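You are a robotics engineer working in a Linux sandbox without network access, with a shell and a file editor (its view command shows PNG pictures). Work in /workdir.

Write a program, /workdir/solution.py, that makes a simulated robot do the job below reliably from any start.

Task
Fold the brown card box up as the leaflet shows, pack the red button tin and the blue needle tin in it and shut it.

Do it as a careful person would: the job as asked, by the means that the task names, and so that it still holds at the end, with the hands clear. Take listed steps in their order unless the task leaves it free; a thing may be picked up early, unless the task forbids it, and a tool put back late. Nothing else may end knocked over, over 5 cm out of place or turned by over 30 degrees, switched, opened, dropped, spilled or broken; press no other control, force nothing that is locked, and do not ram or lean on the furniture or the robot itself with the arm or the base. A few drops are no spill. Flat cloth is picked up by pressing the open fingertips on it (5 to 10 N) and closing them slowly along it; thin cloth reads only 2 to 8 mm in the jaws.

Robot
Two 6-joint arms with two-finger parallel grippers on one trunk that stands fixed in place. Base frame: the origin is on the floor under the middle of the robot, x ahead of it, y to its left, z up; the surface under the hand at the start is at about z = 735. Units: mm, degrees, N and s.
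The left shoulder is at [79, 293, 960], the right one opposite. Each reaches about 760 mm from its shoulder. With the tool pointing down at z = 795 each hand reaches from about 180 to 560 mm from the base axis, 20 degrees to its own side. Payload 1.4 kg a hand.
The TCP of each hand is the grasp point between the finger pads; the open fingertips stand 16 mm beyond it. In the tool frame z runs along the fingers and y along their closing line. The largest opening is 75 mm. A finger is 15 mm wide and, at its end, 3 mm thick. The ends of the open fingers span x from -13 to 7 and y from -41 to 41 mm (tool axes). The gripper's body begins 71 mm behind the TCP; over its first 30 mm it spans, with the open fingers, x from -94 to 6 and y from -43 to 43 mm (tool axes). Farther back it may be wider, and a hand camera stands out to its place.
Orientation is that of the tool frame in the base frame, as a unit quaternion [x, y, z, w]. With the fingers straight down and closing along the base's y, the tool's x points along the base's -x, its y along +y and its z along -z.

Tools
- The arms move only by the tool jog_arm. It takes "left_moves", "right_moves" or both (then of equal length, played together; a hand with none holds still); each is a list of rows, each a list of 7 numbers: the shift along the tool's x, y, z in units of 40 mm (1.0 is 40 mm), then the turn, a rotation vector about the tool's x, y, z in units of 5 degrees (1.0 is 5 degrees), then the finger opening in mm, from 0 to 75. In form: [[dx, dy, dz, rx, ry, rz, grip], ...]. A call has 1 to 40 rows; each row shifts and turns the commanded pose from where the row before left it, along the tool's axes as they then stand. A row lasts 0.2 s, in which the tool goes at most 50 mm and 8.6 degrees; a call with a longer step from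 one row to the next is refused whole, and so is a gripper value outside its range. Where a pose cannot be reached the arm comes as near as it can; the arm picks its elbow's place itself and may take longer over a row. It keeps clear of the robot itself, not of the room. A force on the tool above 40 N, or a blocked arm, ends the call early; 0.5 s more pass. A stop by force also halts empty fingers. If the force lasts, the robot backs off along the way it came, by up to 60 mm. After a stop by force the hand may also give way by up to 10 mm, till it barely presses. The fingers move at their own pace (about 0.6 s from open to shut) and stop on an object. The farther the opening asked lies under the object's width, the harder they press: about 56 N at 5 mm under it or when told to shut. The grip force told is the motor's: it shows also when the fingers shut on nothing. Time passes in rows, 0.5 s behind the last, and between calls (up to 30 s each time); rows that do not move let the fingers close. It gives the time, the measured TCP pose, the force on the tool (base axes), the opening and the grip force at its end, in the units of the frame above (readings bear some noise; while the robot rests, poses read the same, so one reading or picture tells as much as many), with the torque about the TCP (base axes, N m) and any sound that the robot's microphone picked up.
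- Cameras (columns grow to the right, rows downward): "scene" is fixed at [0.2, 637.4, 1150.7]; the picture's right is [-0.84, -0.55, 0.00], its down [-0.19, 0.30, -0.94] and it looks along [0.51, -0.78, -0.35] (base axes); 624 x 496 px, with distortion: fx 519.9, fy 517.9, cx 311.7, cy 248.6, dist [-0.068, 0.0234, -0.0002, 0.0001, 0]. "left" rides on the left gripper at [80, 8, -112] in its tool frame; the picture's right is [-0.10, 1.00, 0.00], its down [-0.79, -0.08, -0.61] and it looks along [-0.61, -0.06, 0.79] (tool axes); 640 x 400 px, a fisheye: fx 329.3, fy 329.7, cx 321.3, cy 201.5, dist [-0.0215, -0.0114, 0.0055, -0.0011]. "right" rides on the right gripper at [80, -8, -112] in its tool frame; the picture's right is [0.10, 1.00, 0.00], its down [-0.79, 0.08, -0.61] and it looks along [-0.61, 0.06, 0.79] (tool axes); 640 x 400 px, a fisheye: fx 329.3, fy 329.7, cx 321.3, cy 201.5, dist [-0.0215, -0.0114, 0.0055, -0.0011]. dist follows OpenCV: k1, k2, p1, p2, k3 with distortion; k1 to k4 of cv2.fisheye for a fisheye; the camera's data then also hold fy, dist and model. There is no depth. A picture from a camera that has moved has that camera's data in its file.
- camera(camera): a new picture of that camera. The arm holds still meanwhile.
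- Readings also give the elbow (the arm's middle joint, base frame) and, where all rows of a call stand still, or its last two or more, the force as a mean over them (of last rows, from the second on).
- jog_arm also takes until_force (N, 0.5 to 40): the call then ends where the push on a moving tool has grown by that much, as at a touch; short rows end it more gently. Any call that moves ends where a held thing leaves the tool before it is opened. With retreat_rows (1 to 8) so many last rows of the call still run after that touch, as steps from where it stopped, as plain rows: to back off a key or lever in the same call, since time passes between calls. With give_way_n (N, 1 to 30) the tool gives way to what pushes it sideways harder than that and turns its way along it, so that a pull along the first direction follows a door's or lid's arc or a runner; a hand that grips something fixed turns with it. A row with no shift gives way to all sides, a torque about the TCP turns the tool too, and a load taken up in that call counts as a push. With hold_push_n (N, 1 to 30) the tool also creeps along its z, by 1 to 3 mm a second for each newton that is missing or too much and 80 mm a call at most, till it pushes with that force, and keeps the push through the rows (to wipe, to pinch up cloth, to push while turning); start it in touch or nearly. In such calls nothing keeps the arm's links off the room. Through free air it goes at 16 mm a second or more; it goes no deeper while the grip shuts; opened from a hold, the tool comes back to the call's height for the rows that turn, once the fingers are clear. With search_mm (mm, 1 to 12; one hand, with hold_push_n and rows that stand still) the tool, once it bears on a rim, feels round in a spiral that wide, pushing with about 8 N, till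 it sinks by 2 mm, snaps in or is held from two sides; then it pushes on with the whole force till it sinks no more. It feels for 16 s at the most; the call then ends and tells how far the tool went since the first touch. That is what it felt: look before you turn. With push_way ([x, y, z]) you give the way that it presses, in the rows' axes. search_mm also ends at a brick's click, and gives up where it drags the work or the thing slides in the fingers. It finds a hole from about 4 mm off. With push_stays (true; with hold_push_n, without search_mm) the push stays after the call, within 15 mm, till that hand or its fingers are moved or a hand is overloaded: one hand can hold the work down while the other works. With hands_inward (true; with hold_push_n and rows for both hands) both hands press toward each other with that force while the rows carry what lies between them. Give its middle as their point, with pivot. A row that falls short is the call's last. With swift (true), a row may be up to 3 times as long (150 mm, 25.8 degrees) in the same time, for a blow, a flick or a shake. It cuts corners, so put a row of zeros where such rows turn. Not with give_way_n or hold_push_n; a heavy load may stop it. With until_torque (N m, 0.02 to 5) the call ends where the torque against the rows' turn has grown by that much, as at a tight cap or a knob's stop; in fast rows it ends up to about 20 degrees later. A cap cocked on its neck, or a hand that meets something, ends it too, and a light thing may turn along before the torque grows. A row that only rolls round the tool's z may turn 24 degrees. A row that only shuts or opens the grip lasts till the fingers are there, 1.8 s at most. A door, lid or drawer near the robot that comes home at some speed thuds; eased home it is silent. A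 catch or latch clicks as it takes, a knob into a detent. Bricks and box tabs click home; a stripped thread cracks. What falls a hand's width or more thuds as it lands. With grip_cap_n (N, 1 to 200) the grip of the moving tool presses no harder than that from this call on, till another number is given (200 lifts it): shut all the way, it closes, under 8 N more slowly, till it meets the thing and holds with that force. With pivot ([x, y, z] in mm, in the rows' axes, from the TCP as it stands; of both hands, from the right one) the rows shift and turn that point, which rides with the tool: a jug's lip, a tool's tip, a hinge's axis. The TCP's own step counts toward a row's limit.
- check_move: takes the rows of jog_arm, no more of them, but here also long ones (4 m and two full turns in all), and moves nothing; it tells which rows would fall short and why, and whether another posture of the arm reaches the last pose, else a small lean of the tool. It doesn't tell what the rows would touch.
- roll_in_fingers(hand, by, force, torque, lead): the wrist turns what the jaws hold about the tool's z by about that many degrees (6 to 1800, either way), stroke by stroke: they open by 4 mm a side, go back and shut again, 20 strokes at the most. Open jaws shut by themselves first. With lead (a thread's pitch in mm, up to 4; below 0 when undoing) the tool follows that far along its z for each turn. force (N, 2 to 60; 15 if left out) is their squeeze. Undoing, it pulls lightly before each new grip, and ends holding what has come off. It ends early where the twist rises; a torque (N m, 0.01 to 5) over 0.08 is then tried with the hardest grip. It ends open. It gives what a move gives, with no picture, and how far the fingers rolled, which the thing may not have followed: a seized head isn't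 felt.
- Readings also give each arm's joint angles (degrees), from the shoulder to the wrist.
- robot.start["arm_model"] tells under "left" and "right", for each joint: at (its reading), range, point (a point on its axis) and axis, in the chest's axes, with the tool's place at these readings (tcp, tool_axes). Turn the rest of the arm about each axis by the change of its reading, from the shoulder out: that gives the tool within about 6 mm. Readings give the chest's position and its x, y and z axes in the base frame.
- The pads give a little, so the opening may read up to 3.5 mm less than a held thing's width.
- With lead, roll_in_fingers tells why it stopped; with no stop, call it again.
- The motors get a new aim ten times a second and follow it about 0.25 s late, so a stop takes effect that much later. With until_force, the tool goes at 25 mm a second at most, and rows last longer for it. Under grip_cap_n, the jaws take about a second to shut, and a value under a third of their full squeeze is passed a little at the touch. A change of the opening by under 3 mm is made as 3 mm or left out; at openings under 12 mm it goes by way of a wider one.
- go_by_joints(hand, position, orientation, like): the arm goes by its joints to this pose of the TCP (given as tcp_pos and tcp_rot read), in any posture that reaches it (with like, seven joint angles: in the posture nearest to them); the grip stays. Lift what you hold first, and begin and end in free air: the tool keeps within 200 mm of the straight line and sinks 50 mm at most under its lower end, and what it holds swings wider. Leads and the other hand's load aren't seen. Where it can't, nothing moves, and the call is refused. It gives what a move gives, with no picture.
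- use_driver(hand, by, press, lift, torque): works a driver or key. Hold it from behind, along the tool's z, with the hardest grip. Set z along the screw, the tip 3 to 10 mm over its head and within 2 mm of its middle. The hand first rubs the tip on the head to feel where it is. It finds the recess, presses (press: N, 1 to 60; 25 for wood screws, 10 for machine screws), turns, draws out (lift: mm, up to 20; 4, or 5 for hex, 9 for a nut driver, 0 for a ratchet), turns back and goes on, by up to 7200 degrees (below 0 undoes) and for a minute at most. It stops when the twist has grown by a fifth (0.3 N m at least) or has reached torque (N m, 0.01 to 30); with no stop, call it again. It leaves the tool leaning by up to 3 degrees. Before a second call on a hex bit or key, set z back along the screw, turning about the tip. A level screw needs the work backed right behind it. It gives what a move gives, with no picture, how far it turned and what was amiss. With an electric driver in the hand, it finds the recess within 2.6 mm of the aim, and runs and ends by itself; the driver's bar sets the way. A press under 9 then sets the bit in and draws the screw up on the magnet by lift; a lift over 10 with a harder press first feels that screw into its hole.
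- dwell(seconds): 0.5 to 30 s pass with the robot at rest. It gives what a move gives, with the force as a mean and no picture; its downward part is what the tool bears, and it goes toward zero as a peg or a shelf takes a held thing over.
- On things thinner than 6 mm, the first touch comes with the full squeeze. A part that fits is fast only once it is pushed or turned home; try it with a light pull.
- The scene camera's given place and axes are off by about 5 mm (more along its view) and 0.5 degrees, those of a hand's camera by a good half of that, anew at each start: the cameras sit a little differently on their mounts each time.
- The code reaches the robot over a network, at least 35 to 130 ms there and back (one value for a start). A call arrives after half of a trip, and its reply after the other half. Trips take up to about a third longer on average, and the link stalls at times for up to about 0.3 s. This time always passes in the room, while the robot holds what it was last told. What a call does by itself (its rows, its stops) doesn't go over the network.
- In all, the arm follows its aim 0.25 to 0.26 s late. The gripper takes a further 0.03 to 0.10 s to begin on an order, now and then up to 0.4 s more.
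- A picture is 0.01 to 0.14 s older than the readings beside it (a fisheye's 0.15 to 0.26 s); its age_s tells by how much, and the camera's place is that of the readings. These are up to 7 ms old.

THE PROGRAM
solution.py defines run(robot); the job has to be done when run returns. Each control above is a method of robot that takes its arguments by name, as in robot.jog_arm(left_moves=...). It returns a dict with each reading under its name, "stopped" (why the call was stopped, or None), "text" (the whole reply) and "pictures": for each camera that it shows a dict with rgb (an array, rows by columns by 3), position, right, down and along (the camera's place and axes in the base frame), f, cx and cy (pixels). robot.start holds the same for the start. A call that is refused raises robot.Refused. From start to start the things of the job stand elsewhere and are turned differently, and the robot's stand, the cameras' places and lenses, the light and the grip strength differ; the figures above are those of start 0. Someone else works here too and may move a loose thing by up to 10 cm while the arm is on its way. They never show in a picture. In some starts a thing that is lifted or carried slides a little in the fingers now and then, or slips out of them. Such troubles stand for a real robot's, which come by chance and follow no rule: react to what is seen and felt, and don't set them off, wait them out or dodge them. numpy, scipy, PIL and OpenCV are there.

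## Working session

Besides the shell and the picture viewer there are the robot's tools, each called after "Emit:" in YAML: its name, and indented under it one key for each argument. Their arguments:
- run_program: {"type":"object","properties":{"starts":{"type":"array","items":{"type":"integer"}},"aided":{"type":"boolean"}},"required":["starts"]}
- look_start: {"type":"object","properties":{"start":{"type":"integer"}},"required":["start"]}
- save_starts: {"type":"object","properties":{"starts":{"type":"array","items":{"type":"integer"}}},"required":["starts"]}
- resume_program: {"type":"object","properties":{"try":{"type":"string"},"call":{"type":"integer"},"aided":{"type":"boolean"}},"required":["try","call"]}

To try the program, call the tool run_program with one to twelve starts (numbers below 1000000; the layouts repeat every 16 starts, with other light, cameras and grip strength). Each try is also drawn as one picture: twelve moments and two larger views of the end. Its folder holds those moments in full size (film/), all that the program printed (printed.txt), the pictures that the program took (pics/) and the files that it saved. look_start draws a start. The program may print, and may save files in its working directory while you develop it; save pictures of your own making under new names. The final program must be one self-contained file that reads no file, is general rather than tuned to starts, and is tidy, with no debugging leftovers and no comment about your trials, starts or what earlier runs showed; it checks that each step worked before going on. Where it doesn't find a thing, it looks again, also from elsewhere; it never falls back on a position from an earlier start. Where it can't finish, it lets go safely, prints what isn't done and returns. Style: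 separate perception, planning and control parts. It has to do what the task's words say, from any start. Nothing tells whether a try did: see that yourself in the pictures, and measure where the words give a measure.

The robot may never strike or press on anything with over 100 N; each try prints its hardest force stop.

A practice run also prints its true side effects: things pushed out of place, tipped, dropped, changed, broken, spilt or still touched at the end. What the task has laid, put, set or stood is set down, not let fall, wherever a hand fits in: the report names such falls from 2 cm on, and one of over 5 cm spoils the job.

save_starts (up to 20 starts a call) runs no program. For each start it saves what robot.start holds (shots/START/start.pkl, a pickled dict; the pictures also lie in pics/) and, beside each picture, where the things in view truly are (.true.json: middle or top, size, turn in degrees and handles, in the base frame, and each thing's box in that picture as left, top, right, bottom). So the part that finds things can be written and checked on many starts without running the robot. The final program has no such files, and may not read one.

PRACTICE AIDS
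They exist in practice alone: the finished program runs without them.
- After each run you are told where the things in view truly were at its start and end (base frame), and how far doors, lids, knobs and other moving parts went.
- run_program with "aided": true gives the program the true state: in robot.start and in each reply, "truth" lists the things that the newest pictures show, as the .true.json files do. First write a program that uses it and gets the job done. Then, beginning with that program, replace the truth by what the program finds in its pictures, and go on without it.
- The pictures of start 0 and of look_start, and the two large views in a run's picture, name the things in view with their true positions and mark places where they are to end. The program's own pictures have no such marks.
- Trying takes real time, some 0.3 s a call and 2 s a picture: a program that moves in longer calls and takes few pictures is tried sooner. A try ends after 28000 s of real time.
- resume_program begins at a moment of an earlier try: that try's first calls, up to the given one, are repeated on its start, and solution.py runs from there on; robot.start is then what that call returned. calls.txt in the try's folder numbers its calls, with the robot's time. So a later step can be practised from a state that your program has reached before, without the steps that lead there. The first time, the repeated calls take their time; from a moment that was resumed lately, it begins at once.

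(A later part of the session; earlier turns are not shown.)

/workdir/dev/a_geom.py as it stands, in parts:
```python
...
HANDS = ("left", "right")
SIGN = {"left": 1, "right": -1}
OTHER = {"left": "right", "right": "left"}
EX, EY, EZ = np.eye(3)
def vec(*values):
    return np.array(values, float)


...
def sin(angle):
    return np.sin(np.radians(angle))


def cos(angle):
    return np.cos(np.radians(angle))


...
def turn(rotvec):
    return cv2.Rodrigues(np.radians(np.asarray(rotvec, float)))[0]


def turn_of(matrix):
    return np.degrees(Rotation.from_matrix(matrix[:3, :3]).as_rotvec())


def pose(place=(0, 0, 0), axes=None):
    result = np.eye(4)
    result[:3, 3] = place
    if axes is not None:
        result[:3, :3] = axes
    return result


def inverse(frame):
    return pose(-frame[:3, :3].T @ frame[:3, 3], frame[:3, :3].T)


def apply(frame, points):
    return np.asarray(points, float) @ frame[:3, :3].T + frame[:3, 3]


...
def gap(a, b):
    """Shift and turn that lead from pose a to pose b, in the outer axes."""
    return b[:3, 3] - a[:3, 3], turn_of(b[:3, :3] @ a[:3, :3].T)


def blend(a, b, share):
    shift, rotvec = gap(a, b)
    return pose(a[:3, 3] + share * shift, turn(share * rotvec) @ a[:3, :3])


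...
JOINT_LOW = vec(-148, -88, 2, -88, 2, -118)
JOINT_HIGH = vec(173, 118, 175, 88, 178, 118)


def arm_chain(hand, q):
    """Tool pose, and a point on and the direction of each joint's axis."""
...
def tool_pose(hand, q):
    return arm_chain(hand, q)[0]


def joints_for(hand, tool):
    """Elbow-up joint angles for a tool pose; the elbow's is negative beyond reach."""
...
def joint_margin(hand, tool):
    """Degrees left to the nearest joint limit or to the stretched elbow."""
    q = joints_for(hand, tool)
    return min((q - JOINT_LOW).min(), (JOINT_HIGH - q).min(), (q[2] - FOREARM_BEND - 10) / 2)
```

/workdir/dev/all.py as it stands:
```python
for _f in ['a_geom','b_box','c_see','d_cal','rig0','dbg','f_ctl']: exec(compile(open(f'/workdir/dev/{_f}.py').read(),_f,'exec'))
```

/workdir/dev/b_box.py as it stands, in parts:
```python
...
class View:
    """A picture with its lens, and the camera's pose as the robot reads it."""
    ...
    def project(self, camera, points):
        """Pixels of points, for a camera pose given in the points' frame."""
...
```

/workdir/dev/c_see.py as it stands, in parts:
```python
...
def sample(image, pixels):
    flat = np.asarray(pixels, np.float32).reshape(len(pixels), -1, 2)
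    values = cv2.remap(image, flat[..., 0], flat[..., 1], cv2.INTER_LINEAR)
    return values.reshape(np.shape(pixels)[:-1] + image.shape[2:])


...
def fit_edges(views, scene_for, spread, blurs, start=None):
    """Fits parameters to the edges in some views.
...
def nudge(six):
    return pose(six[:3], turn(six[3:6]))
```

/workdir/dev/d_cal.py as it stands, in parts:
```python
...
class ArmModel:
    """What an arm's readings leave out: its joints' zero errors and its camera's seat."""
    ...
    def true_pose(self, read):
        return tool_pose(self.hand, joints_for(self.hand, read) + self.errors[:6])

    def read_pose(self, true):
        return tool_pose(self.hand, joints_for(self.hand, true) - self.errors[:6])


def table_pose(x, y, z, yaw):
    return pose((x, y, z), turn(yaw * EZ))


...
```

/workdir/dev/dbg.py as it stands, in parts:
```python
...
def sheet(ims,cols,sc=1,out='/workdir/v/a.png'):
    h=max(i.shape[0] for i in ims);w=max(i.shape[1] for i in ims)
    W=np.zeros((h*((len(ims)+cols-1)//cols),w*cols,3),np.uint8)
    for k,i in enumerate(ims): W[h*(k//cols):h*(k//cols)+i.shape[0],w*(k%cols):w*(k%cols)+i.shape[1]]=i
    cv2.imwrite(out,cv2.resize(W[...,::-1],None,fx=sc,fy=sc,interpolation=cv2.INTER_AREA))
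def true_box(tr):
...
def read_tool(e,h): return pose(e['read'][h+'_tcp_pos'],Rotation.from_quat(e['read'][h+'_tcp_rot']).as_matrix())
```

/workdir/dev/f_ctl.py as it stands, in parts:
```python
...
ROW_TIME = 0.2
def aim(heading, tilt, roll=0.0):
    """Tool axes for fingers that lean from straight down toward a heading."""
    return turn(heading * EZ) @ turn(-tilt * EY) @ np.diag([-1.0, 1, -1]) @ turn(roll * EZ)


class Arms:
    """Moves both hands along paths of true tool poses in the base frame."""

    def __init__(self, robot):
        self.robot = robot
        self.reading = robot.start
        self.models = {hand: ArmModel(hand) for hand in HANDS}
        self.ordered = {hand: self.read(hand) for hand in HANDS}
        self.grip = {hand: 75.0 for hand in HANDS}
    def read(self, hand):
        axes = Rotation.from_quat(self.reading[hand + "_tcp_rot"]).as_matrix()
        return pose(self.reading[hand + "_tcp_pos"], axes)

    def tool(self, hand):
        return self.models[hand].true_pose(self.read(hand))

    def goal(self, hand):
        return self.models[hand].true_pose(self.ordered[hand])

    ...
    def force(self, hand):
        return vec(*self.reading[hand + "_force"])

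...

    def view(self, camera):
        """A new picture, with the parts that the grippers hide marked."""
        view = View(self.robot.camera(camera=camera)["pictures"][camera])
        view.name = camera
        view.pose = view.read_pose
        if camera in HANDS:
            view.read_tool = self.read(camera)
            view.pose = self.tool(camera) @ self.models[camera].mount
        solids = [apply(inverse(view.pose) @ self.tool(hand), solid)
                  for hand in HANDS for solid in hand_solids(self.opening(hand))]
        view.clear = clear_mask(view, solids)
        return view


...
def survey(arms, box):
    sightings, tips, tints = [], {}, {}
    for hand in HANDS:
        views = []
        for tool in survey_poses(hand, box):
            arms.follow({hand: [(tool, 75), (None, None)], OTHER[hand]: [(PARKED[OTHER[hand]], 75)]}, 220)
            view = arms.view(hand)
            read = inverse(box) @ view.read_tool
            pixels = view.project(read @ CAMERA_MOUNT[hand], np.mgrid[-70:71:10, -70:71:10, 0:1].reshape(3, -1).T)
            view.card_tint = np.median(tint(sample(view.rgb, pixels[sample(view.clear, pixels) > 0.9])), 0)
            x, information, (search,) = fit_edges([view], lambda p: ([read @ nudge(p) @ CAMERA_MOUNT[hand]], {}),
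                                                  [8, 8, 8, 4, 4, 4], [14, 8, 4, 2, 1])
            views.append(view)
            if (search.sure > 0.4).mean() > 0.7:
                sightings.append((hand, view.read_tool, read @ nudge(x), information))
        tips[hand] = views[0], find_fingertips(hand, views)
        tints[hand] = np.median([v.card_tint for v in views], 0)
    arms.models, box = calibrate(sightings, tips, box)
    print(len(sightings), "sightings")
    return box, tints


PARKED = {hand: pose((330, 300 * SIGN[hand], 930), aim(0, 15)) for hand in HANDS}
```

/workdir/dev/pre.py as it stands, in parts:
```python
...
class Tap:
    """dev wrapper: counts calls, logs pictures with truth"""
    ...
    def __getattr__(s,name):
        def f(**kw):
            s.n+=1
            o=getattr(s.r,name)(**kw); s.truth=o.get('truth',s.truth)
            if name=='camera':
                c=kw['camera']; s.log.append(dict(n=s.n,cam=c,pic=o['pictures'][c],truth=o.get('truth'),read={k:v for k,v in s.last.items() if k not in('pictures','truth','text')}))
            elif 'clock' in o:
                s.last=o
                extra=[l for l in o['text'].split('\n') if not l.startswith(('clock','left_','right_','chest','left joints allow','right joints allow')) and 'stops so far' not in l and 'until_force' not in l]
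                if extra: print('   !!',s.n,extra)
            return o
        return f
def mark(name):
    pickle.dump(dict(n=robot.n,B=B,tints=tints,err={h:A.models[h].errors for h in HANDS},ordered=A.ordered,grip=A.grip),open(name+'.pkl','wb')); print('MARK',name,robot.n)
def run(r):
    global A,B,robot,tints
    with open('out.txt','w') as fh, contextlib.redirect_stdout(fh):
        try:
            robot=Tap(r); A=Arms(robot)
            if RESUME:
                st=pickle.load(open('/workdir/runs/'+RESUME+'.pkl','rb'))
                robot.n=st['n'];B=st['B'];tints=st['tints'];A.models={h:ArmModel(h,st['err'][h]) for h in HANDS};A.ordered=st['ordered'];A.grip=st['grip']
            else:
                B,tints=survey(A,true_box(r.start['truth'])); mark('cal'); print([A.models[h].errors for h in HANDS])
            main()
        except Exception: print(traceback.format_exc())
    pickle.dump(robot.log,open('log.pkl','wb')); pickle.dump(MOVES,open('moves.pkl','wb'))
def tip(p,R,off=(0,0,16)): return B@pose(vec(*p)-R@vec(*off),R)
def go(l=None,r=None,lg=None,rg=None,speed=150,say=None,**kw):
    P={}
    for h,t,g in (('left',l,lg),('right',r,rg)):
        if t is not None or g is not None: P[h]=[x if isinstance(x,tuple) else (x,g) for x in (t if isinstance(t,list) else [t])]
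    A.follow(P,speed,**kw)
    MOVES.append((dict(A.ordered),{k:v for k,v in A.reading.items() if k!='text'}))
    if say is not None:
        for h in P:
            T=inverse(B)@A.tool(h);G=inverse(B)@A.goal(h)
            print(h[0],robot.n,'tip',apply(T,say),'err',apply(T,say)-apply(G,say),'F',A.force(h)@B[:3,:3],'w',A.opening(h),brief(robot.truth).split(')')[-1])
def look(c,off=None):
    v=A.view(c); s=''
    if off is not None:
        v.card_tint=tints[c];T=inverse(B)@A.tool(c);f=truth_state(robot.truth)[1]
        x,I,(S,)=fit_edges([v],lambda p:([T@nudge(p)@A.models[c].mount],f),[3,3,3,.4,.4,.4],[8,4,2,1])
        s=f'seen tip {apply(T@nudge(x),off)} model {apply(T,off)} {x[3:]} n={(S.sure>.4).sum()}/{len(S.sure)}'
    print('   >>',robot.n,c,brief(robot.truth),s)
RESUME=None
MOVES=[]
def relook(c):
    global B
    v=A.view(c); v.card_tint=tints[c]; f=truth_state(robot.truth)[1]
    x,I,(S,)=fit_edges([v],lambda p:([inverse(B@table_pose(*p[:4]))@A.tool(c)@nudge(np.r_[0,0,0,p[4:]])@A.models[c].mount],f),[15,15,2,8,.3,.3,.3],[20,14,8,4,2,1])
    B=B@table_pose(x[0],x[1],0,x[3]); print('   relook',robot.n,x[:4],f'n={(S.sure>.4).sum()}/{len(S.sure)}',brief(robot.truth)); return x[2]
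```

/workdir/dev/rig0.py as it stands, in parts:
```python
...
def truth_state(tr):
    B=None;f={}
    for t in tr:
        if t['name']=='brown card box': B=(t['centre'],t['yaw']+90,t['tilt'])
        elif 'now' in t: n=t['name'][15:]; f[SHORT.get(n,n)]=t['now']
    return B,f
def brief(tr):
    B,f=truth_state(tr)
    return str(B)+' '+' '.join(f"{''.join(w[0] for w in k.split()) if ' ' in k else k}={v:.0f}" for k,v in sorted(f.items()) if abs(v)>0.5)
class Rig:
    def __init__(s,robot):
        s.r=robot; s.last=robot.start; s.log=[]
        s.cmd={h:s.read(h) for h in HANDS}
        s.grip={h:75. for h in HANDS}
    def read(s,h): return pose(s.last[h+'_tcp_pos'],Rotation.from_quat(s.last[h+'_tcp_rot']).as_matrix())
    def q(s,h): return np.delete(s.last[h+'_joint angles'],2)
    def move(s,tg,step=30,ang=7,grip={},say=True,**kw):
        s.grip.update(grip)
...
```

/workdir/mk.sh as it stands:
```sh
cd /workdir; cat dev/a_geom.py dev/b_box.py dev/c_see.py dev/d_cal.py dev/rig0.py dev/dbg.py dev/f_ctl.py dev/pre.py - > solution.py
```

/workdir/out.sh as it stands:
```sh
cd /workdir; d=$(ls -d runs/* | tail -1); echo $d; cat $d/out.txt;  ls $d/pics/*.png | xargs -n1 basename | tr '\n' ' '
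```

```bash
cd /workdir
cat dev/rect0.py; python - <<'E'
import json,glob
for s in range(16):
    d={}
    for f in glob.glob(f'shots/{s}/pics/*.true.json'):
        for t in json.load(open(f))['things']:
            if t['name'] in('brown card box','red button tin','blue needle tin'): d[t['name'][:3]]=(*[int(v) for v in t['centre'][:2]],int(t['yaw']+90))
    print(s,d.get('bro'),d.get('red'),d.get('blu'))
E
```

```text
import numpy as np, cv2, json, pickle
from scipy.spatial.transform import Rotation as Rot
from scipy.optimize import least_squares
def proj(c,P,d=np.zeros(6)):
    R=Rot.from_rotvec(d[3:]).as_matrix()@np.array([c['right'],c['down'],c['along']]).T
    q=(P-np.array(c['position'])-d[:3])@R; k=c['dist']
    if c['model']=='fisheye':
        r=np.hypot(q[...,0],q[...,1]); t=np.arctan2(r,q[...,2]); s=t*(1+k[0]*t**2+k[1]*t**4+k[2]*t**6+k[3]*t**8)/np.maximum(r,1e-9)
        x,y=q[...,0]*s,q[...,1]*s
    else:
        x,y=q[...,0]/q[...,2],q[...,1]/q[...,2]; r2=x*x+y*y; s=1+k[0]*r2+k[1]*r2**2
        x,y=x*s+2*k[2]*x*y+k[3]*(r2+2*x*x),y*s+k[2]*(r2+2*y*y)+2*k[3]*x*y
    return np.stack([c['cx']+c['f']*x,c['cy']+c['fy']*y],-1)
S=3
X,Y=np.meshgrid(np.arange(-200,325,1/S),np.arange(140,-140,-1/S))
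acc=[];ref=None
for i in [14,5,15,11,9,3,13,1]:
    s=pickle.load(open(f'shots/{i}/start.pkl','rb'));c=s['pictures']['scene']
    b=[t for t in json.load(open(f'shots/{i}/pics/000_scene.true.json'))['things'] if t['name']=='brown card box'][0]
    a=np.radians(b['yaw']+90)
    P=np.stack([b['centre'][0]+X*np.cos(a)-Y*np.sin(a),b['centre'][1]+X*np.sin(a)+Y*np.cos(a),X*0+738],-1)
    u=proj(c,P).astype(np.float32)
    im=cv2.remap(c['rgb'],u[...,0],u[...,1],cv2.INTER_CUBIC).astype(np.float32)
    f=cv2.GaussianBlur(np.log(im[...,0]+10)-np.log(im[...,1]+10),(0,0),5)
    if ref is None: ref=f;acc.append(im);Ms=[np.eye(3)];continue
    _,M=cv2.findTransformECC(ref,f,np.eye(3,dtype=np.float32),cv2.MOTION_HOMOGRAPHY,(3,100,1e-6))
    Ms.append(M);acc.append(cv2.warpPerspective(im,M,im.shape[1::-1],flags=cv2.INTER_CUBIC+cv2.WARP_INVERSE_MAP,borderMode=1))
m=np.mean(acc,0);m=cv2.warpPerspective(m,np.mean(Ms,0),m.shape[1::-1],borderMode=1)
m=np.clip(m+1.5*(m-cv2.GaussianBlur(m,(0,0),6)),0,255).astype(np.uint8)
np.save('dev/rect.npy',m)
for x in range(-200,325,25):
    cv2.putText(m,str(x),(int((x+200)*S)-12,12),0,.4,(0,0,255))
    for y in range(-125,126,25): cv2.drawMarker(m,(int((x+200)*S),int((140-y)*S)),(0,0,255),0,5)
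cv2.imwrite('v/a.png',m[...,::-1])
0 (432, 23, -33) (431, 241, -2) (398, -252, -15)
1 (425, -14, -8) (391, 259, -1) (417, -256, 20)
2 (399, 91, 3) (358, 321, -7) (367, -118, 29)
3 (453, -28, -31) (614, 155, -53) (301, -177, -15)
4 (455, -79, -13) (413, 127, -13) (439, -339, 11)
5 (351, -72, 3) (330, 204, 16) (306, -283, -11)
6 (367, 34, 4) (380, 276, -6) (378, -196, 24)
7 (444, -2, 31) (414, 222, 11) (429, -236, -5)
8 (396, -109, -20) (364, 161, 18) (358, -352, -31)
9 (343, -89, 8) (312, 124, -19) (298, -319, 16)
10 (426, 3, -26) (418, 220, 33) (421, -219, 24)
11 (392, -56, 33) (370, 209, -29) (372, -290, -17)
12 (427, 3, 37) (410, 262, 20) (398, -246, -14)
13 (445, 45, -6) (393, 287, -13) (432, -208, 10)
14 (400, -67, -31) (341, 190, 0) (346, -268, 7)
15 (436, 18, 19) (403, 270, 32) (393, -268, -5)
```

```bash
cd /workdir; cat > dev/t8.py <<'E'
exec(open('/workdir/dev/all.py').read())
X,Y=np.meshgrid(np.arange(1000,100,-3.),np.arange(450,-450,-3.),indexing='ij')
P=np.dstack([X,Y,X*0+736])
ims=[]
for s in range(16):
    st=pickle.load(open(f'shots/{s}/start.pkl','rb'));v=View(st['pictures']['scene'])
    im=sample(v.rgb,v.project(v.read_pose,P)).copy()
    for x in range(200,1000,200):
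        for y in range(-400,401,200): cv2.drawMarker(im,(int((450-y)/3),int((1000-x)/3)),(0,0,255),0,5)
    cv2.putText(im,str(s),(3,15),0,.5,(255,0,0),2); ims.append(im)
sheet(ims,4)
E
python dev/t8.py
```

```text
(no output)
```

View /workdir/v/a.png

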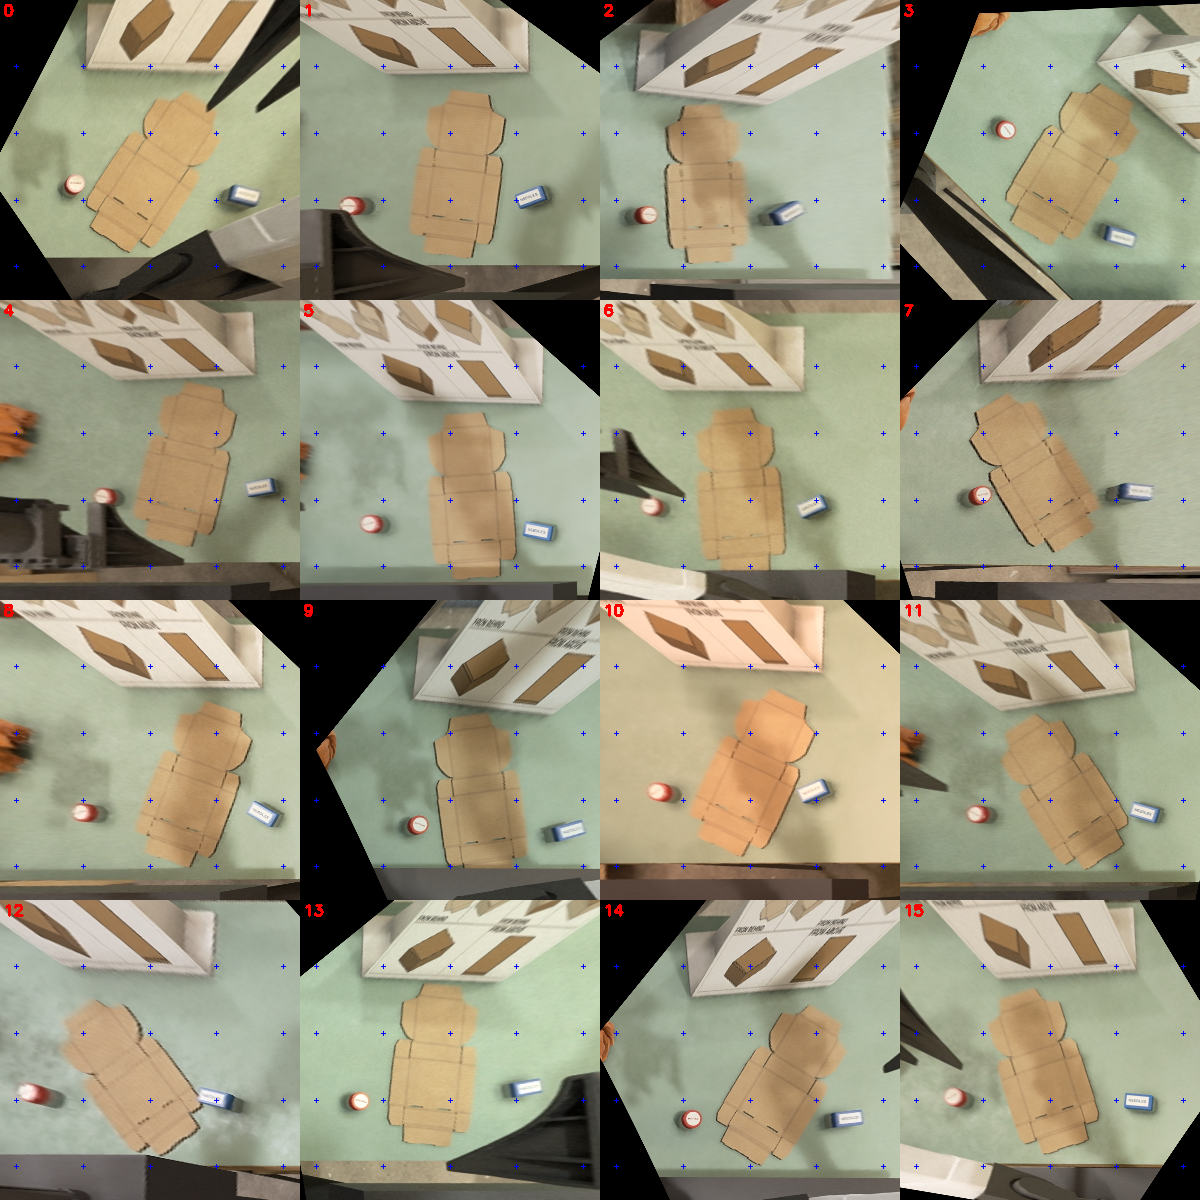

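```bash
cd /workdir; python - <<'E'
s=open('dev/pre.py').read()
s=s.replace("and 'until_force' not in l]","and 'as much as was asked' not in l]")
open('dev/pre.py','w').write(s)
E
sh mk.sh <<'E'
RESUME='007_start1/cal'
K=vec(300,400,400,40,18,18)
def loaded(h,T,f,o):
    q=joints_for(h,T);_,P,D=arm_chain(h,q)
    tau=np.cross(D,apply(T,o)-P)@f/1000
    return tool_pose(h,q+np.degrees(tau/K))
def main():
    o=(7,0,16)
    for Rs,x in (((aim(-40,15),aim(0,35)),-20),((aim(-70,40),aim(70,25,60)),130)):
        W=lambda k,z: tip(vec(x,(160,-160)[k],z),Rs[k],o)
        go(W(0,80),W(1,80),0,0)
        go(W(0,7),W(1,7),speed=60)
        go(l=W(0,-8),speed=4,until_force=4,say=o)
        go(r=W(1,-8),speed=4,until_force=4,say=o)
        T={h:A.goal(h) for h in HANDS}
        for f in [(0,0,-8),(0,0,-18),(6,0,-18),(0,6,-18),(-6,0,-18),(0,-6,-18),(9,0,-22),(0,9,-22),(-9,0,-22),(0,-9,-22),(0,0,-22),(0,0,-8)]:
            go(*[loaded(h,T[h],vec(*f),o) for h in HANDS],speed=50)
            print(f,*[(A.force(h),gap(T[h]@pose(o),A.tool(h)@pose(o))[0]) for h in HANDS])
        go(W(0,60),W(1,60))
E
```

```text
(no output)
```

Emit:
resume_program:
  try: "007_start1"
  call: 20
  aided: true

```text
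start 1: the program ran to its end; ended at 77 s after 34 calls; force stops 0; side effects: none; picture: runs/016_start1/film.png
truly, at the start (base frame, mm): brown card box middle [425.0, -14.0, 736.0], turned -98.0 degrees; red button tin middle [391.0, 259.0, 744.0], turned -91.0 degrees; brown card box inside top [427.0, -14.0, 738.0], turned -98.0 degrees; blue needle tin middle [417.0, -256.0, 744.0], turned -70.0 degrees; small orange t-shirt middle [601.0, 568.0, 766.0], its own corners (two of the hem, then the upper outer ends) [[569.0, 557.0, 744.0], [595.0, 550.0, 736.0], [659.0, 482.0, 736.0], [574.0, 668.0, 737.0]], the middle of its top edge [645.0, 585.0, 737.0], 21% lying open; brown card box left front ear middle [337.0, 100.0, 736.0], turned to -0.0 degrees (shut 90.0, open 0.0); brown card box right front ear middle [310.0, -101.0, 736.0], turned to -0.0 degrees (shut 90.0, open 0.0); small folded t-shirt middle [408.0, 827.0, 766.0], turned -89.0 degrees
truly, at the end (base frame, mm): brown card box middle [425.0, -14.0, 736.0], turned -98.0 degrees; red button tin middle [391.0, 259.0, 744.0], turned -91.0 degrees; brown card box inside top [427.0, -14.0, 738.0], turned -98.0 degrees; blue needle tin middle [417.0, -256.0, 744.0], turned -70.0 degrees; brown card box left back ear middle [538.0, 73.0, 736.0], turned to 0.0 degrees (shut 90.0, open 0.0); brown card box right back ear middle [512.0, -128.0, 736.0], turned to 0.0 degrees (shut 90.0, open 0.0); brown card box left lid wing middle [636.0, 49.0, 736.0], turned to 0.0 degrees (shut 90.0, open 0.0); brown card box right lid wing middle [612.0, -131.0, 736.0], turned to 0.0 degrees (shut 90.0, open 0.0); brown card box left side middle [439.0, 86.0, 736.0], turned to -0.0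 degrees (shut 90.0, open 0.0); brown card box right side middle [412.0, -114.0, 736.0], turned to -0.0 degrees (shut 90.0, open 0.0); brown card box back wall middle [526.0, -28.0, 736.0], turned to -0.0 degrees (shut 90.0, open 0.0); brown card box lid middle [621.0, -40.0, 736.0], turned to 0.0 degrees (shut 90.0, open 0.0); brown card box lid flap middle [711.0, -52.0, 736.0], turned to 0.0 degrees (shut 90.0, open 0.0); brown card box left front ear middle [337.0, 100.0, 736.0], turned to -0.0 degrees (shut 90.0, open 0.0); brown card box right front ear middle [310.0, -101.0, 736.0], turned to -0.0 degrees (shut 90.0, open 0.0); brown card box front wall middle [325.0, -1.0, 736.0], turned to -0.0 degrees (shut 90.0, open 0.0)
truly, parts that move: brown card box left front ear turns from 90 (shut) to 0 (open) degrees: -0 at the start, -0 to -0 on the way, -0 at the end; brown card box right front ear turns from 90 (shut) to 0 (open) degrees: -0 at the start, -0 to -0 on the way, -0 at the end; brown card box right side turns from 90 (shut) to 0 (open) degrees: -0 at the start, -0 to -0 on the way, -0 at the end; brown card box front wall turns from 90 (shut) to 0 (open) degrees: -0 at the start, -0 to -0 on the way, -0 at the end; brown card box wall top turns from 90 (shut) to 0 (open) degrees: -0 at the start, -0 to -0 on the way, -0 at the end; brown card box right back ear turns from 90 (shut) to 0 (open) degrees: 0 at the start, 0 to 0 on the way, 0 at the end; brown card box inner wall turns from 90 (shut) to 0 (open) degrees: 0 at the start, 0 to 0 on the way, 0 at the end; brown card box back wall turns from 90 (shut) to 0 (open) degrees: -0 at the start, -0 to -0 on the way, -0 at the end
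```

```bash
cd /workdir; sh out.sh | sed 's/array//g'; cat > dev/t9.py <<'E'
exec(open('/workdir/dev/all.py').read())
import sys
M=pickle.load(open(sys.argv[1]+'/moves.pkl','rb'))
for h in HANDS:
    dq=[];tau=[]
    for o,r in M:
        if r['stopped']: continue
        T=read_tool({'read':r},h);q=joints_for(h,T);_,P,D=arm_chain(h,q)
        tau.append(np.cross(D,T[:3,3]-P)@vec(*r[h+'_force'])/1000+D@vec(*r[h+'_torque'])); dq.append(np.radians(q-joints_for(h,o[h])))
    dq=np.array(dq);tau=np.array(tau)
    for j in range(6):
        c=np.polyfit(tau[:,j],dq[:,j],1); print(h,j,'k %.1f  off %.2f res %.2f deg, tau range %.2f'%(1/c[0],np.degrees(c[1]),np.degrees(np.std(np.polyval(c,tau[:,j])-dq[:,j])),np.ptp(tau[:,j])))
E
python dev/t9.py $(ls -d runs/* | tail -1)
```

```text
runs/016_start1
l 23 tip [-20.6 161.5  -2.8] err [0. 0. 0.] F [-0.7 -0.3  0.6] w 0.0  
r 24 tip [ -23.2 -160.2   -2.1] err [0. 0. 0.] F [0.4 1.  2.9] w 0.0  
(0, 0, -8) (([-2.9, -0.3,  5.4]), ([-0.2,  0.7, -1.1])) (([-4.4,  1. , 11.1]), ([-0.1, -0.9, -0.9]))
(0, 0, -18) (([-2.3,  0.4, 13.4]), ([-1.2,  0.2, -1.9])) (([-1.9,  0.2, 11.6]), ([-1.1,  0.1, -1.6]))
(6, 0, -18) (([-4.3, -0.1, 10.8]), ([ 0.7,  1.5, -1.3])) (([-4. , -0.1, 13.2]), ([ 0.1, -1.1, -1. ]))
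(0, 6, -18) (([ 1.2, -4.5, 14.5]), ([-0.1,  2.9, -1.7])) (([-2.1, -3.7, 16.9]), ([-1.6,  2.3, -1.7]))
(-6, 0, -18) (([ 2.9, -0.1, 15.6]), ([-2.9, -0.7, -2.3])) (([-2.7, -1.2, 21.2]), ([-2.3,  0.1, -2.5]))
(0, -6, -18) (([-1.3,  5.4, 13.5]), ([-1.6, -2.5, -1.7])) (([-3.5,  4.3, 16.5]), ([-0.6, -2.6, -1.7]))
(9, 0, -22) (([-6.6,  0.3, 13.4]), ([ 1. ,  1.8, -1.6])) (([-4. ,  1.6, 12.6]), ([ 0.2, -1.2, -1.4]))
(0, 9, -22) (([-2.7, -4.4, 18.8]), ([-0.4,  4. , -2.5])) (([-0.8, -4.5, 15.8]), ([-1.5,  3.3, -1.2]))
(-9, 0, -22) (([ 2.1,  2.6, 21.2]), ([-5.4, -0.2, -3.5])) (([-2.3, -0.8, 21.8]), ([-4.4,  0.5, -3.5]))
(0, -9, -22) (([ 2.2,  5.2, 16.7]), ([-1.9, -2.7, -1.8])) (([-5.7,  4.1, 16.5]), ([-1.7, -3.9, -2.5]))
(0, 0, -22) (([ 0.1, -0.1, 15.9]), ([-1.4,  0. , -2.4])) (([-6.4, -1.6, 21.4]), ([-1.4, -0.3, -2.3]))
(0, 0, -8) (([ 1.7, -0.1,  8.4]), ([-0.5, -0.4, -1.1])) (([-1.7,  0.2,  7.1]), ([ 0.1, -0.8, -0.9]))
l 40 tip [129.3 159.9   0.8] err [0. 0. 0.] F [ 2.7  0.3 -0.2] w 0.0  
r 41 tip [ 131.  -161.7    8.7] err [0. 0. 0.] F [-0.4 -0.8  0. ] w 0.0  
(0, 0, -8) (([-3.8,  0.7,  1.8]), ([-2.2,  3.2, -4.3])) (([ 2.6, -0.5, -0.2]), ([-3.5, -4.8, -4.6]))
(0, 0, -18) (([ 2.7,  0.7, 11.2]), ([-2.7,  4.5, -6.1])) (([ 4.1, -1. ,  3.9]), ([ -7.5, -11.1, -13.4]))
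(6, 0, -18) (([ 3.5, -0.7,  8.9]), ([-0.9,  6.5, -5.5])) (([ 1.2, -1.1,  1. ]), ([  3.6, -13.4, -12.2]))
(0, 6, -18) (([-5.9, -1.6, 12.5]), ([-1.5,  8.6, -6.9])) (([ 4.1,  0.4, -0.5]), ([ -8.9,   1.3, -10.9]))
(-6, 0, -18) (([ 2.6,  3.4, 13.7]), ([-4.5,  3.2, -6.9])) (([5.1, 1.3, 3.6]), ([-14.8,  -5.6, -13.9]))
(0, -6, -18) (([-5.1,  4.7, 10.2]), ([-3.6,  1.8, -5.5])) (([-7.9,  1. ,  3.5]), ([-11. , -16.9, -14.4]))
(9, 0, -22) (([-9.4,  1.1, 11. ]), ([-0.9,  7.7, -6.6])) (([-5.7, -0.4,  1.2]), ([  5.2, -16.8, -13.7]))
(0, 9, -22) (([ 0.5, -5.7, 16.1]), ([-1.5,  9.8, -7.8])) (([ 2.4, -0.1, -0.2]), ([-11.2,   5.1, -12.6]))
(-9, 0, -22) (([ 1. ,  2.9, 15.2]), ([-6.1,  3.4, -8.2])) (([-1.5,  2.6,  3. ]), ([-15.9,  -2.1, -14.8]))
(0, -9, -22) (([ 1.3,  7.9, 15. ]), ([-4.2,  0.3, -6.2])) (([-2.8,  4.8,  5.8]), ([-11.5, -15. , -15.1]))
(0, 0, -22) (([-4.9,  1.3, 12.2]), ([-2.9,  4.9, -7.1])) (([ 4.8, -0.1,  5.4]), ([-12.1, -11.1, -14.3]))
(0, 0, -8) (([-6. ,  0.6,  2.6]), ([-1.9,  3.9, -4.4])) (([ 1.2, -0.4, -2.6]), ([-5.5, -6.6, -9.1]))
026_right.png left 0 k 388.6  off -0.02 res 0.11 deg, tau range 6.99
left 1 k 510.4  off -0.05 res 0.18 deg, tau range 9.95
left 2 k 468.3  off -0.52 res 0.58 deg, tau range 6.65
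left 3 k 50.5  off -0.31 res 1.11 deg, tau range 2.79
left 4 k 13.3  off -0.02 res 0.56 deg, tau range 2.83
left 5 k 21.6  off -0.15 res 0.42 deg, tau range 0.60
right 0 k 410.5  off -0.05 res 0.14 deg, tau range 3.86
right 1 k 540.5  off -0.09 res 0.25 deg, tau range 7.37
right 2 k 523.3  off 0.01 res 0.41 deg, tau range 5.41
right 3 k 45.5  off -0.66 res 1.60 deg, tau range 3.19
right 4 k 12.9  off 0.05 res 0.63 deg, tau range 2.50
right 5 k 13.3  off 0.04 res 0.31 deg, tau range 0.61
```

```bash
cd /workdir; cat >> dev/t9.py <<'E'
    if h=='right':
        np.set_printoptions(precision=2)
        for a,b in zip(dq[:17],tau): print(np.degrees(a),b)
print([k for k in r if 'left' in k])
E
python dev/t9.py runs/016_start1 | tail -18
```

```text
[-0.04  0.09 -0.09 -0.13 -0.31 -0.43] [-0.07  0.16 -0.7  -0.56 -0.07  0.06]
[ 0.03 -0.39  0.1   0.41 -0.11 -0.25] [-0.02 -0.89 -0.53 -0.19  0.11 -0.04]
[-0.27 -0.26  0.09 -1.59  0.5  -0.22] [ 0.86 -2.88 -0.87 -0.28 -0.08  0.07]
[-0.06 -0.58 -0.24 -2.71  1.55 -0.12] [ 0.39 -3.33 -1.7  -0.65  0.19 -0.08]
[-0.07 -0.44 -0.04 -0.69  0.47 -0.23] [ 0.5  -3.4  -1.12 -0.31  0.2  -0.06]
[-0.22 -0.49  0.08 -2.04  4.45 -0.95] [-0.79 -4.53 -1.82 -0.61  0.92 -0.28]
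[-0.3  -0.71 -0.37 -4.76  2.53  0.05] [ 0.01 -6.13 -3.12 -1.25  0.63 -0.06]
[ 0.16 -0.65 -0.14 -4.15 -1.08  0.79] [ 1.83 -4.97 -2.95 -1.2  -0.36  0.15]
[ 0.05 -0.38 -0.21  0.06  0.39 -0.25] [ 1.04 -3.38 -1.36 -0.43 -0.11  0.03]
[-0.46 -0.74  0.03 -1.97  6.1  -1.41] [-1.38 -4.37 -1.95 -0.71  1.2  -0.2 ]
[-0.18 -0.92 -0.44 -6.22  3.48  0.01] [ 0.1  -6.41 -3.46 -1.42  0.6  -0.05]
[ 0.21 -0.78 -0.61 -4.38 -2.34  1.13] [ 2.06 -4.65 -2.14 -0.83 -0.48  0.15]
[-0.   -0.54 -0.64 -2.75  2.14 -0.16] [ 0.38 -5.49 -1.62 -0.46  0.45 -0.1 ]
[-0.09 -0.16 -0.19 -1.18  0.88 -0.11] [ 0.3  -1.94 -0.84 -0.28  0.1  -0.03]
[-0.06  0.24  0.17 -0.4  -0.11  0.  ] [ 0.18  0.69  0.32 -0.   -0.15  0.03]
[-0.09 -1.04  1.57 -1.36  0.28  0.37] [ 0.67  0.37  1.74  1.46 -0.25  0.02]
[-0.11 -0.44  0.44 -0.34  0.22  0.27] [ 0.13 -0.56 -0.29  0.01 -0.12  0.11]
['left_tcp_pos', 'left_tcp_rot', 'left_force', 'left_torque', 'left_gripper_width', 'left_finger_force', 'left_joint angles', 'left_elbow', "left joints allow a turn about the tool's z of"]
```

```bash
cd /workdir
python - <<'E'
s=open('dev/a_geom.py').read()
s=s.replace("JOINT_HIGH = vec(173, 118, 175, 88, 178, 118)\n","JOINT_HIGH = vec(173, 118, 175, 88, 178, 118)\nJOINT_STIFFNESS = np.radians(1000 * vec(380, 450, 450, 14, 13, 13))  # N mm a degree\n")
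s=s.rstrip()+'''


def joint_strain(hand, tool, point, force):
    """How far the joints must be ordered beyond their place to exert a force at a point."""
    _, points, directions = arm_chain(hand, joints_for(hand, tool))
    return np.cross(directions, point - points) @ force / JOINT_STIFFNESS


'''
open('dev/a_geom.py','w').write(s)
s=open('dev/d_cal.py').read()
s=s.replace('''    def read_pose(self, true):
        return tool_pose(self.hand, joints_for(self.hand, true) - self.errors[:6])''','''    def read_pose(self, true, strain=0.0):
        return tool_pose(self.hand, joints_for(self.hand, true) - self.errors[:6] + strain)''')
open('dev/d_cal.py','w').write(s)
s=open('dev/f_ctl.py').read()
a=s.index('class Arms:');b=s.index('    def view(self')
s=s[:a]+'''class Step:
    """A true tool pose with the jaws' opening and the force to exert at a point of the tool."""

    def __init__(self, tool, grip, force=(0, 0, 0), point=(0, 0, 0)):
        self.tool, self.grip, self.force, self.point = tool, grip, vec(*force), vec(*point)

    def within(self, frame):
        return Step(frame @ self.tool, self.grip, frame[:3, :3] @ self.force, self.point)

    def but(self, shift=(0, 0, 0), grip=None, force=None):
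        return Step(pose(shift) @ self.tool, self.grip if grip is None else grip,
                    self.force if force is None else force, self.point)


class Arms:
    """Moves both hands along paths of steps in the base frame."""

    def __init__(self, robot):
        self.robot = robot
        self.reading = robot.start
        self.models = {hand: ArmModel(hand) for hand in HANDS}
        self.ordered = {hand: self.read(hand) for hand in HANDS}
        self.step = {hand: Step(self.read(hand), 75) for hand in HANDS}

    def read(self, hand):
        axes = Rotation.from_quat(self.reading[hand + "_tcp_rot"]).as_matrix()
        return pose(self.reading[hand + "_tcp_pos"], axes)

    def tool(self, hand):
        return self.models[hand].true_pose(self.read(hand))

    def opening(self, hand):
        return self.reading[hand + "_gripper_width"]

    def force(self, hand):
        return vec(*self.reading[hand + "_force"])

    def order_for(self, hand, step):
        strain = joint_strain(hand, step.tool, apply(step.tool, step.point), step.force)
        return self.models[hand].read_pose(step.tool, strain)

    def follow(self, paths, speed=150.0, **options):
        """Plays a list of steps for each hand, side by side."""
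        orders = {hand: [(self.ordered[hand], self.step[hand].grip)] for hand in paths}
        for k in range(max(len(path) for path in paths.values())):
            legs = {}
            for hand, path in paths.items():
                step = self.step[hand] = path[min(k, len(path) - 1)]
                legs[hand] = (*orders[hand][-1], self.order_for(hand, step), step.grip)
            sizes = [np.linalg.norm(gap(a, b), axis=1) / (speed * ROW_TIME, 8) for a, _, b, _ in legs.values()]
            count = max(1, int(np.ceil(np.max(sizes))))
            for hand, (a, grip, b, new_grip) in legs.items():
                orders[hand] += [(blend(a, b, t), grip + t * (new_grip - grip)) for t in np.arange(1, count + 1) / count]
        for first in range(1, len(orders[hand]), 40):
            self.send({hand: orders[hand][first:first + 40] for hand in paths}, options)
            if self.reading["stopped"]:
                break
        return self.reading["stopped"]

    def send(self, orders, options):
        moves = {}
        for hand, path in orders.items():
            rows = moves[hand + "_moves"] = []
            for target, grip in path:
                if joint_margin(hand, target) < 0.5:
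                    print("MARGIN", hand, joints_for(hand, target))
                step = inverse(self.ordered[hand]) @ target
                rows.append([float(v) for v in (*step[:3, 3] / 40, *turn_of(step) / 5, np.clip(grip, 0, 75))])
                self.ordered[hand] = target
        self.reading = self.robot.jog_arm(**moves, **options)
        if self.reading["stopped"]:
            self.ordered.update({hand: self.read(hand) for hand in orders})

'''+s[b:]
s=s.replace("arms.follow({hand: [(tool, 75), (None, None)], OTHER[hand]: [(PARKED[OTHER[hand]], 75)]}, 220)","arms.follow({hand: [Step(tool, 75)] * 2, OTHER[hand]: [PARKED[OTHER[hand]]]}, 220)")
s=s.replace("PARKED = {hand: pose((330, 300 * SIGN[hand], 930), aim(0, 15)) for hand in HANDS}","PARKED = {hand: Step(pose((330, 300 * SIGN[hand], 930), aim(0, 15)), 75) for hand in HANDS}")
open('dev/f_ctl.py','w').write(s)
s=open('dev/pre.py').read()
s=s[:s.index('def mark')]+'''def mark(name):
    pickle.dump(dict(n=robot.n,B=B,BH=BH,tints=tints,err={h:A.models[h].errors for h in HANDS},ordered=A.ordered,step={h:vars(A.step[h]) for h in HANDS}),open(name+'.pkl','wb')); print('MARK',name,robot.n)
def run(r):
    global A,B,BH,robot,tints
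    with open('out.txt','w') as fh, contextlib.redirect_stdout(fh):
        try:
            robot=Tap(r); A=Arms(robot)
            if RESUME:
                st=pickle.load(open('/workdir/runs/'+RESUME+'.pkl','rb'))
                robot.n=st['n'];B=st['B'];tints=st['tints'];A.models={h:ArmModel(h,st['err'][h]) for h in HANDS};A.ordered=st['ordered']
                BH=st.get('BH',{h:B for h in HANDS})
                if 'step' in st: A.step={h:Step(**st['step'][h]) for h in HANDS}
            else:
                B,tints=survey(A,true_box(r.start['truth'])); BH={h:B for h in HANDS}; mark('cal'); print([A.models[h].errors for h in HANDS])
            main()
        except Exception: print(traceback.format_exc())
    pickle.dump(robot.log,open('log.pkl','wb')); pickle.dump(MOVES,open('moves.pkl','wb'))
def at(p,R,grip=0,finger=0,f=(0,0,0),x=7):
    o=vec(x,finger*grip/2,16); return Step(pose(vec(*p)-R@o,R),grip,f,o)
FOLDS={}
def folds():
    FOLDS.update(truth_state(robot.truth)[1]); return FOLDS
def go(speed=150,say='',opt={},**P):
    A.follow({h:[s.within(BH[h]) for s in (p if isinstance(p,list) else [p])] for h,p in P.items()},speed,**opt)
    MOVES.append((dict(A.ordered),{k:v for k,v in A.reading.items() if k!='text'},{h:inverse(BH[h])@A.tool(h) for h in HANDS},dict(folds()),robot.n))
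    if say:
        out=''
        for h in P:
            s=A.step[h];p=apply(inverse(BH[h])@A.tool(h),s.point)
            if h[0] in say: out+=f"{h[0]} {p} e{p-apply(inverse(BH[h])@s.tool,s.point)} F{np.round(A.force(h)@B[:3,:3]).astype(int)} "+(f'w{A.opening(h)} ' if abs(A.opening(h)-s.grip)>1 else '')
        print(robot.n,' '.join(out.split()),brief(robot.truth))
def relook(c):
    global B
    v=A.view(c); v.card_tint=tints[c]; f=folds()
    cam=lambda p:inverse(BH[c]@table_pose(*p[:4]))@A.tool(c)@nudge(np.r_[0,0,0,p[4:]])@A.models[c].mount
    x,I,(S,)=fit_edges([v],lambda p:([cam(p)],f),[15,15,3,8,.4,.4,.4],[20,14,8,4,2,1])
    B=BH[c]=BH[c]@table_pose(*x[:4]); print('   relook',robot.n,c,x[:4],f'n={(S.sure>.4).sum()}/{len(S.sure)}')
RESUME=None
MOVES=[]
'''
open('dev/pre.py','w').write(s)
s=open('dev/rig0.py').read()
s=s[:s.index('class Rig')].replace("return str(B)+' '+","return ('<%d %d %d y%d t%d>'%(*B[0],B[1],B[2]) if B else '')+' '+").replace("if abs(v)>0.5","if abs(v)>1.5")
open('dev/rig0.py','w').write(s)
E
sh mk.sh <<'E'
RESUME='007_start1/cal'
def main():
    RL=turn(-22*EX)@aim(0,15); RR=turn(15*EX)@aim(0,20)
    go(left=at((0,30,150),RL),right=at((0,-140,150),RR,75,-1))
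    go(left=at((0,30,15),RL),right=at((0,-129,12),RR,75,-1))
    relook('left');relook('right')
    hold=lambda f=vec(0,0,0),n=16: at((0,30,0),RL,f=vec(-f[0]*.8,-f[1]*.8,-n))
    go(30,'lr',left=[hold(n=0),hold()],right=at((0,-128.5,-3),RR,75,-1))
    def hook(a,N=8,T=3.4):
        r=vec(0,-cos(a),sin(a));t=vec(0,sin(a),cos(a));return at(vec(0,-76.5,0)+49*r-1*t-(2*EZ if T==0 else 0),RR,75,-1,T*t-N*r)
    for S in ([hook(0,T=0)],[hook(3,T=2)],[hook(8)],[hook(20)],[hook(30),hook(40)],[hook(50),hook(60)],[hook(70),hook(80)]):
        go(40,'lr',left=[hold(s.force) for s in S],right=S)
    go(60,'lr',left=hold(),right=[hook(80,0,0.1),hook(80,0,0.1).but((0,0,15))])
    mark('hooked')
    a0=folds()['right side']
    if a0<20: return
    RR=turn(30*EX)@aim(0,20)
    go(right=[at((0,-135,65),RR),at((0,-125,20),RR)])
    def push(a,T=4,rad=41):
        r=vec(0,-cos(a),sin(a));t=vec(0,sin(a),cos(a));return at(vec(0,-76.5,0)+rad*r-3*t,RR,f=T*t)
    go(60,'r',right=push(a0,0))
    for a in (60,75,90,105,120,130,140,150,160,170):
        go(40,'r',left=hold(push(a).force),right=push(a))
    robot.dwell(seconds=6); A.view('scene')
    go(60,'r',left=hold(),right=[push(a,T) for a,T in((150,2),(130,1),(110,0),(90,0),(70,0),(55,0))])
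    mark('side')
E
```

```text
(no output)
```

Emit:
resume_program:
  try: "007_start1"
  call: 20
  aided: true

```text
start 1: the program ran to its end; ended at 42 s after 13 calls; force stops 0; side effects: kit box is still touched; picture: runs/017_start1/film.png
truly, at the start (base frame, mm): brown card box middle [425.0, -14.0, 736.0], turned -98.0 degrees; red button tin middle [391.0, 259.0, 744.0], turned -91.0 degrees; brown card box inside top [427.0, -14.0, 738.0], turned -98.0 degrees; blue needle tin middle [417.0, -256.0, 744.0], turned -70.0 degrees; small orange t-shirt middle [601.0, 568.0, 766.0], its own corners (two of the hem, then the upper outer ends) [[569.0, 557.0, 744.0], [595.0, 550.0, 736.0], [659.0, 482.0, 736.0], [574.0, 668.0, 737.0]], the middle of its top edge [645.0, 585.0, 737.0], 21% lying open; brown card box left front ear middle [337.0, 100.0, 736.0], turned to -0.0 degrees (shut 90.0, open 0.0); brown card box right front ear middle [310.0, -101.0, 736.0], turned to -0.0 degrees (shut 90.0, open 0.0); small folded t-shirt middle [408.0, 827.0, 766.0], turned -89.0 degrees
truly, at the end (base frame, mm): brown card box middle [425.0, -14.0, 736.0], turned -98.0 degrees; red button tin middle [391.0, 259.0, 744.0], turned -91.0 degrees; brown card box inside top [427.0, -14.0, 738.0], turned -98.0 degrees; blue needle tin middle [417.0, -256.0, 744.0], turned -70.0 degrees; brown card box left side middle [439.0, 86.0, 737.0], turned to 0.0 degrees (shut 90.0, open 0.0); brown card box right side middle [412.0, -115.0, 736.0], turned to -0.0 degrees (shut 90.0, open 0.0); brown card box back wall middle [526.0, -28.0, 736.0], turned to 0.0 degrees (shut 90.0, open 0.0); brown card box front wall middle [325.0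, -1.0, 737.0], turned to 0.0 degrees (shut 90.0, open 0.0); brown card box left back ear middle [539.0, 72.0, 737.0], turned to 0.0 degrees (shut 90.0, open 0.0); brown card box left front ear middle [337.0, 100.0, 737.0], turned to 0.0 degrees (shut 90.0, open 0.0); brown card box wall top middle [297.0, 3.0, 737.0], turned to -0.0 degrees (shut 90.0, open 0.0); brown card box right front ear middle [310.0, -101.0, 737.0], turned to 0.0 degrees (shut 90.0, open 0.0); brown card box right back ear middle [512.0, -128.0, 737.0], turned to 0.0 degrees (shut 90.0, open 0.0); brown card box inner wall middle [270.0, 7.0, 737.0], turned to -0.0 degrees (shut 90.0, open 0.0); brown card box lid middle [621.0, -40.0, 736.0], turned to -0.0 degrees (shut 90.0, open 0.0); brown card box left lid wing middle [636.0, 49.0, 737.0], turned to 0.0 degrees (shut 90.0, open 0.0)
truly, parts that move: brown card box left front ear turns from 90 (shut) to 0 (open) degrees: -0 at the start, -0 to -0 on the way, 0 at the end; brown card box right front ear turns from 90 (shut) to 0 (open) degrees: -0 at the start, -0 to -0 on the way, 0 at the end; brown card box right side turns from 90 (shut) to 0 (open) degrees: -0 at the start, -0 to 5.9 on the way, -0 at the end; brown card box front wall turns from 90 (shut) to 0 (open) degrees: -0 at the start, -0 to -0 on the way, 0 at the end; brown card box wall top turns from 90 (shut) to 0 (open) degrees: -0 at the start, -0 to -0 on the way, -0 at the end; brown card box right back ear turns from 90 (shut) to 0 (open) degrees: 0 at the start, 0 to 0 on the way, 0 at the end; brown card box inner wall turns from 90 (shut) to 0 (open) degrees: 0 at the start, 0 to 0 on the way, -0 at the end; brown card box back wall turns from 90 (shut) to 0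 (open) degrees: -0 at the start, -0 to -0 on the way, 0 at the end
```

```bash
cd /workdir; sh out.sh
```

```text
runs/017_start1
   relook 23 left [ 1.  -0.6 -2.6 -0.1] n=97/101
   relook 24 right [-1.9  1.6 -1.7 -0.1] n=140/142
25 l [-3.6 31.9 0.5] e[-3.6 1.9 0.5] F[ 2 0 18] r [ -1.6 -129.4 -1. ] e[-1.6 -0.9 2. ] F[-1 0 4] <425 -14 736 y-8 t0> 
26 l [-4. 29.3 1. ] e[-4. -0.7 1. ] F[-2 7 17] r [ -1.1 -122. -0.5] e[-1.1 3.5 2.5] F[-5 -9 6] <425 -14 736 y-8 t0> 
27 l [-4. 29.3 1.1] e[-4. -0.7 1.1] F[-2 7 18] r [ -0.4 -121.8 1.9] e[-0.4 3.7 0.3] F[ 1 -7 -4] <425 -14 736 y-8 t0> 
28 l [-4.1 29. 1.3] e[-4.1 -1. 1.3] F[-3 7 17] r [ -0.1 -121.6 6. ] e[-0.1 3.6 0.2] F[ 2 -6 -4] <425 -14 736 y-8 t0> rs=6
29 l [-4. 28.9 1.3] e[-4. -1.1 1.3] F[-4 7 16] r [ 3.4 -99.3 20. ] e[ 3.4 23.6 4.1] F[ 2 1 -2] <425 -14 736 y-8 t0> 
30 l [-4.1 28.9 1.1] e[-4.1 -1.1 1.1] F[-4 8 19] r [ 3.9 -86.4 36.6] e[ 3.9 28.3 5.8] F[ 0 -1 -3] <425 -14 736 y-8 t0> 
31 l [-3.7 29.7 0.9] e[-3.7 -0.3 0.9] F[-4 7 17] r [ -0.7 -79.7 44.2] e[-0.7 22.1 2.2] F[ 1 -1 -2] <425 -14 736 y-8 t0> 
32 l [-3.4 30.3 0.6] e[-3.4 0.3 0.6] F[-2 4 18] r [ -3. -73.8 49.1] e[-3. 12.2 1.1] F[-3 -3 1] <425 -14 736 y-8 t0> 
33 l [-3.3 31.5 0.5] e[-3.3 1.5 0.5] F[ 1 1 16] r [ -0.5 -85.9 62.1] e[-0.5 0.1 -1. ] F[ 0 -1 -2] <425 -14 736 y-8 t0> 
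MARK hooked 33
026_right.png 030_left.png 031_right.png 
```

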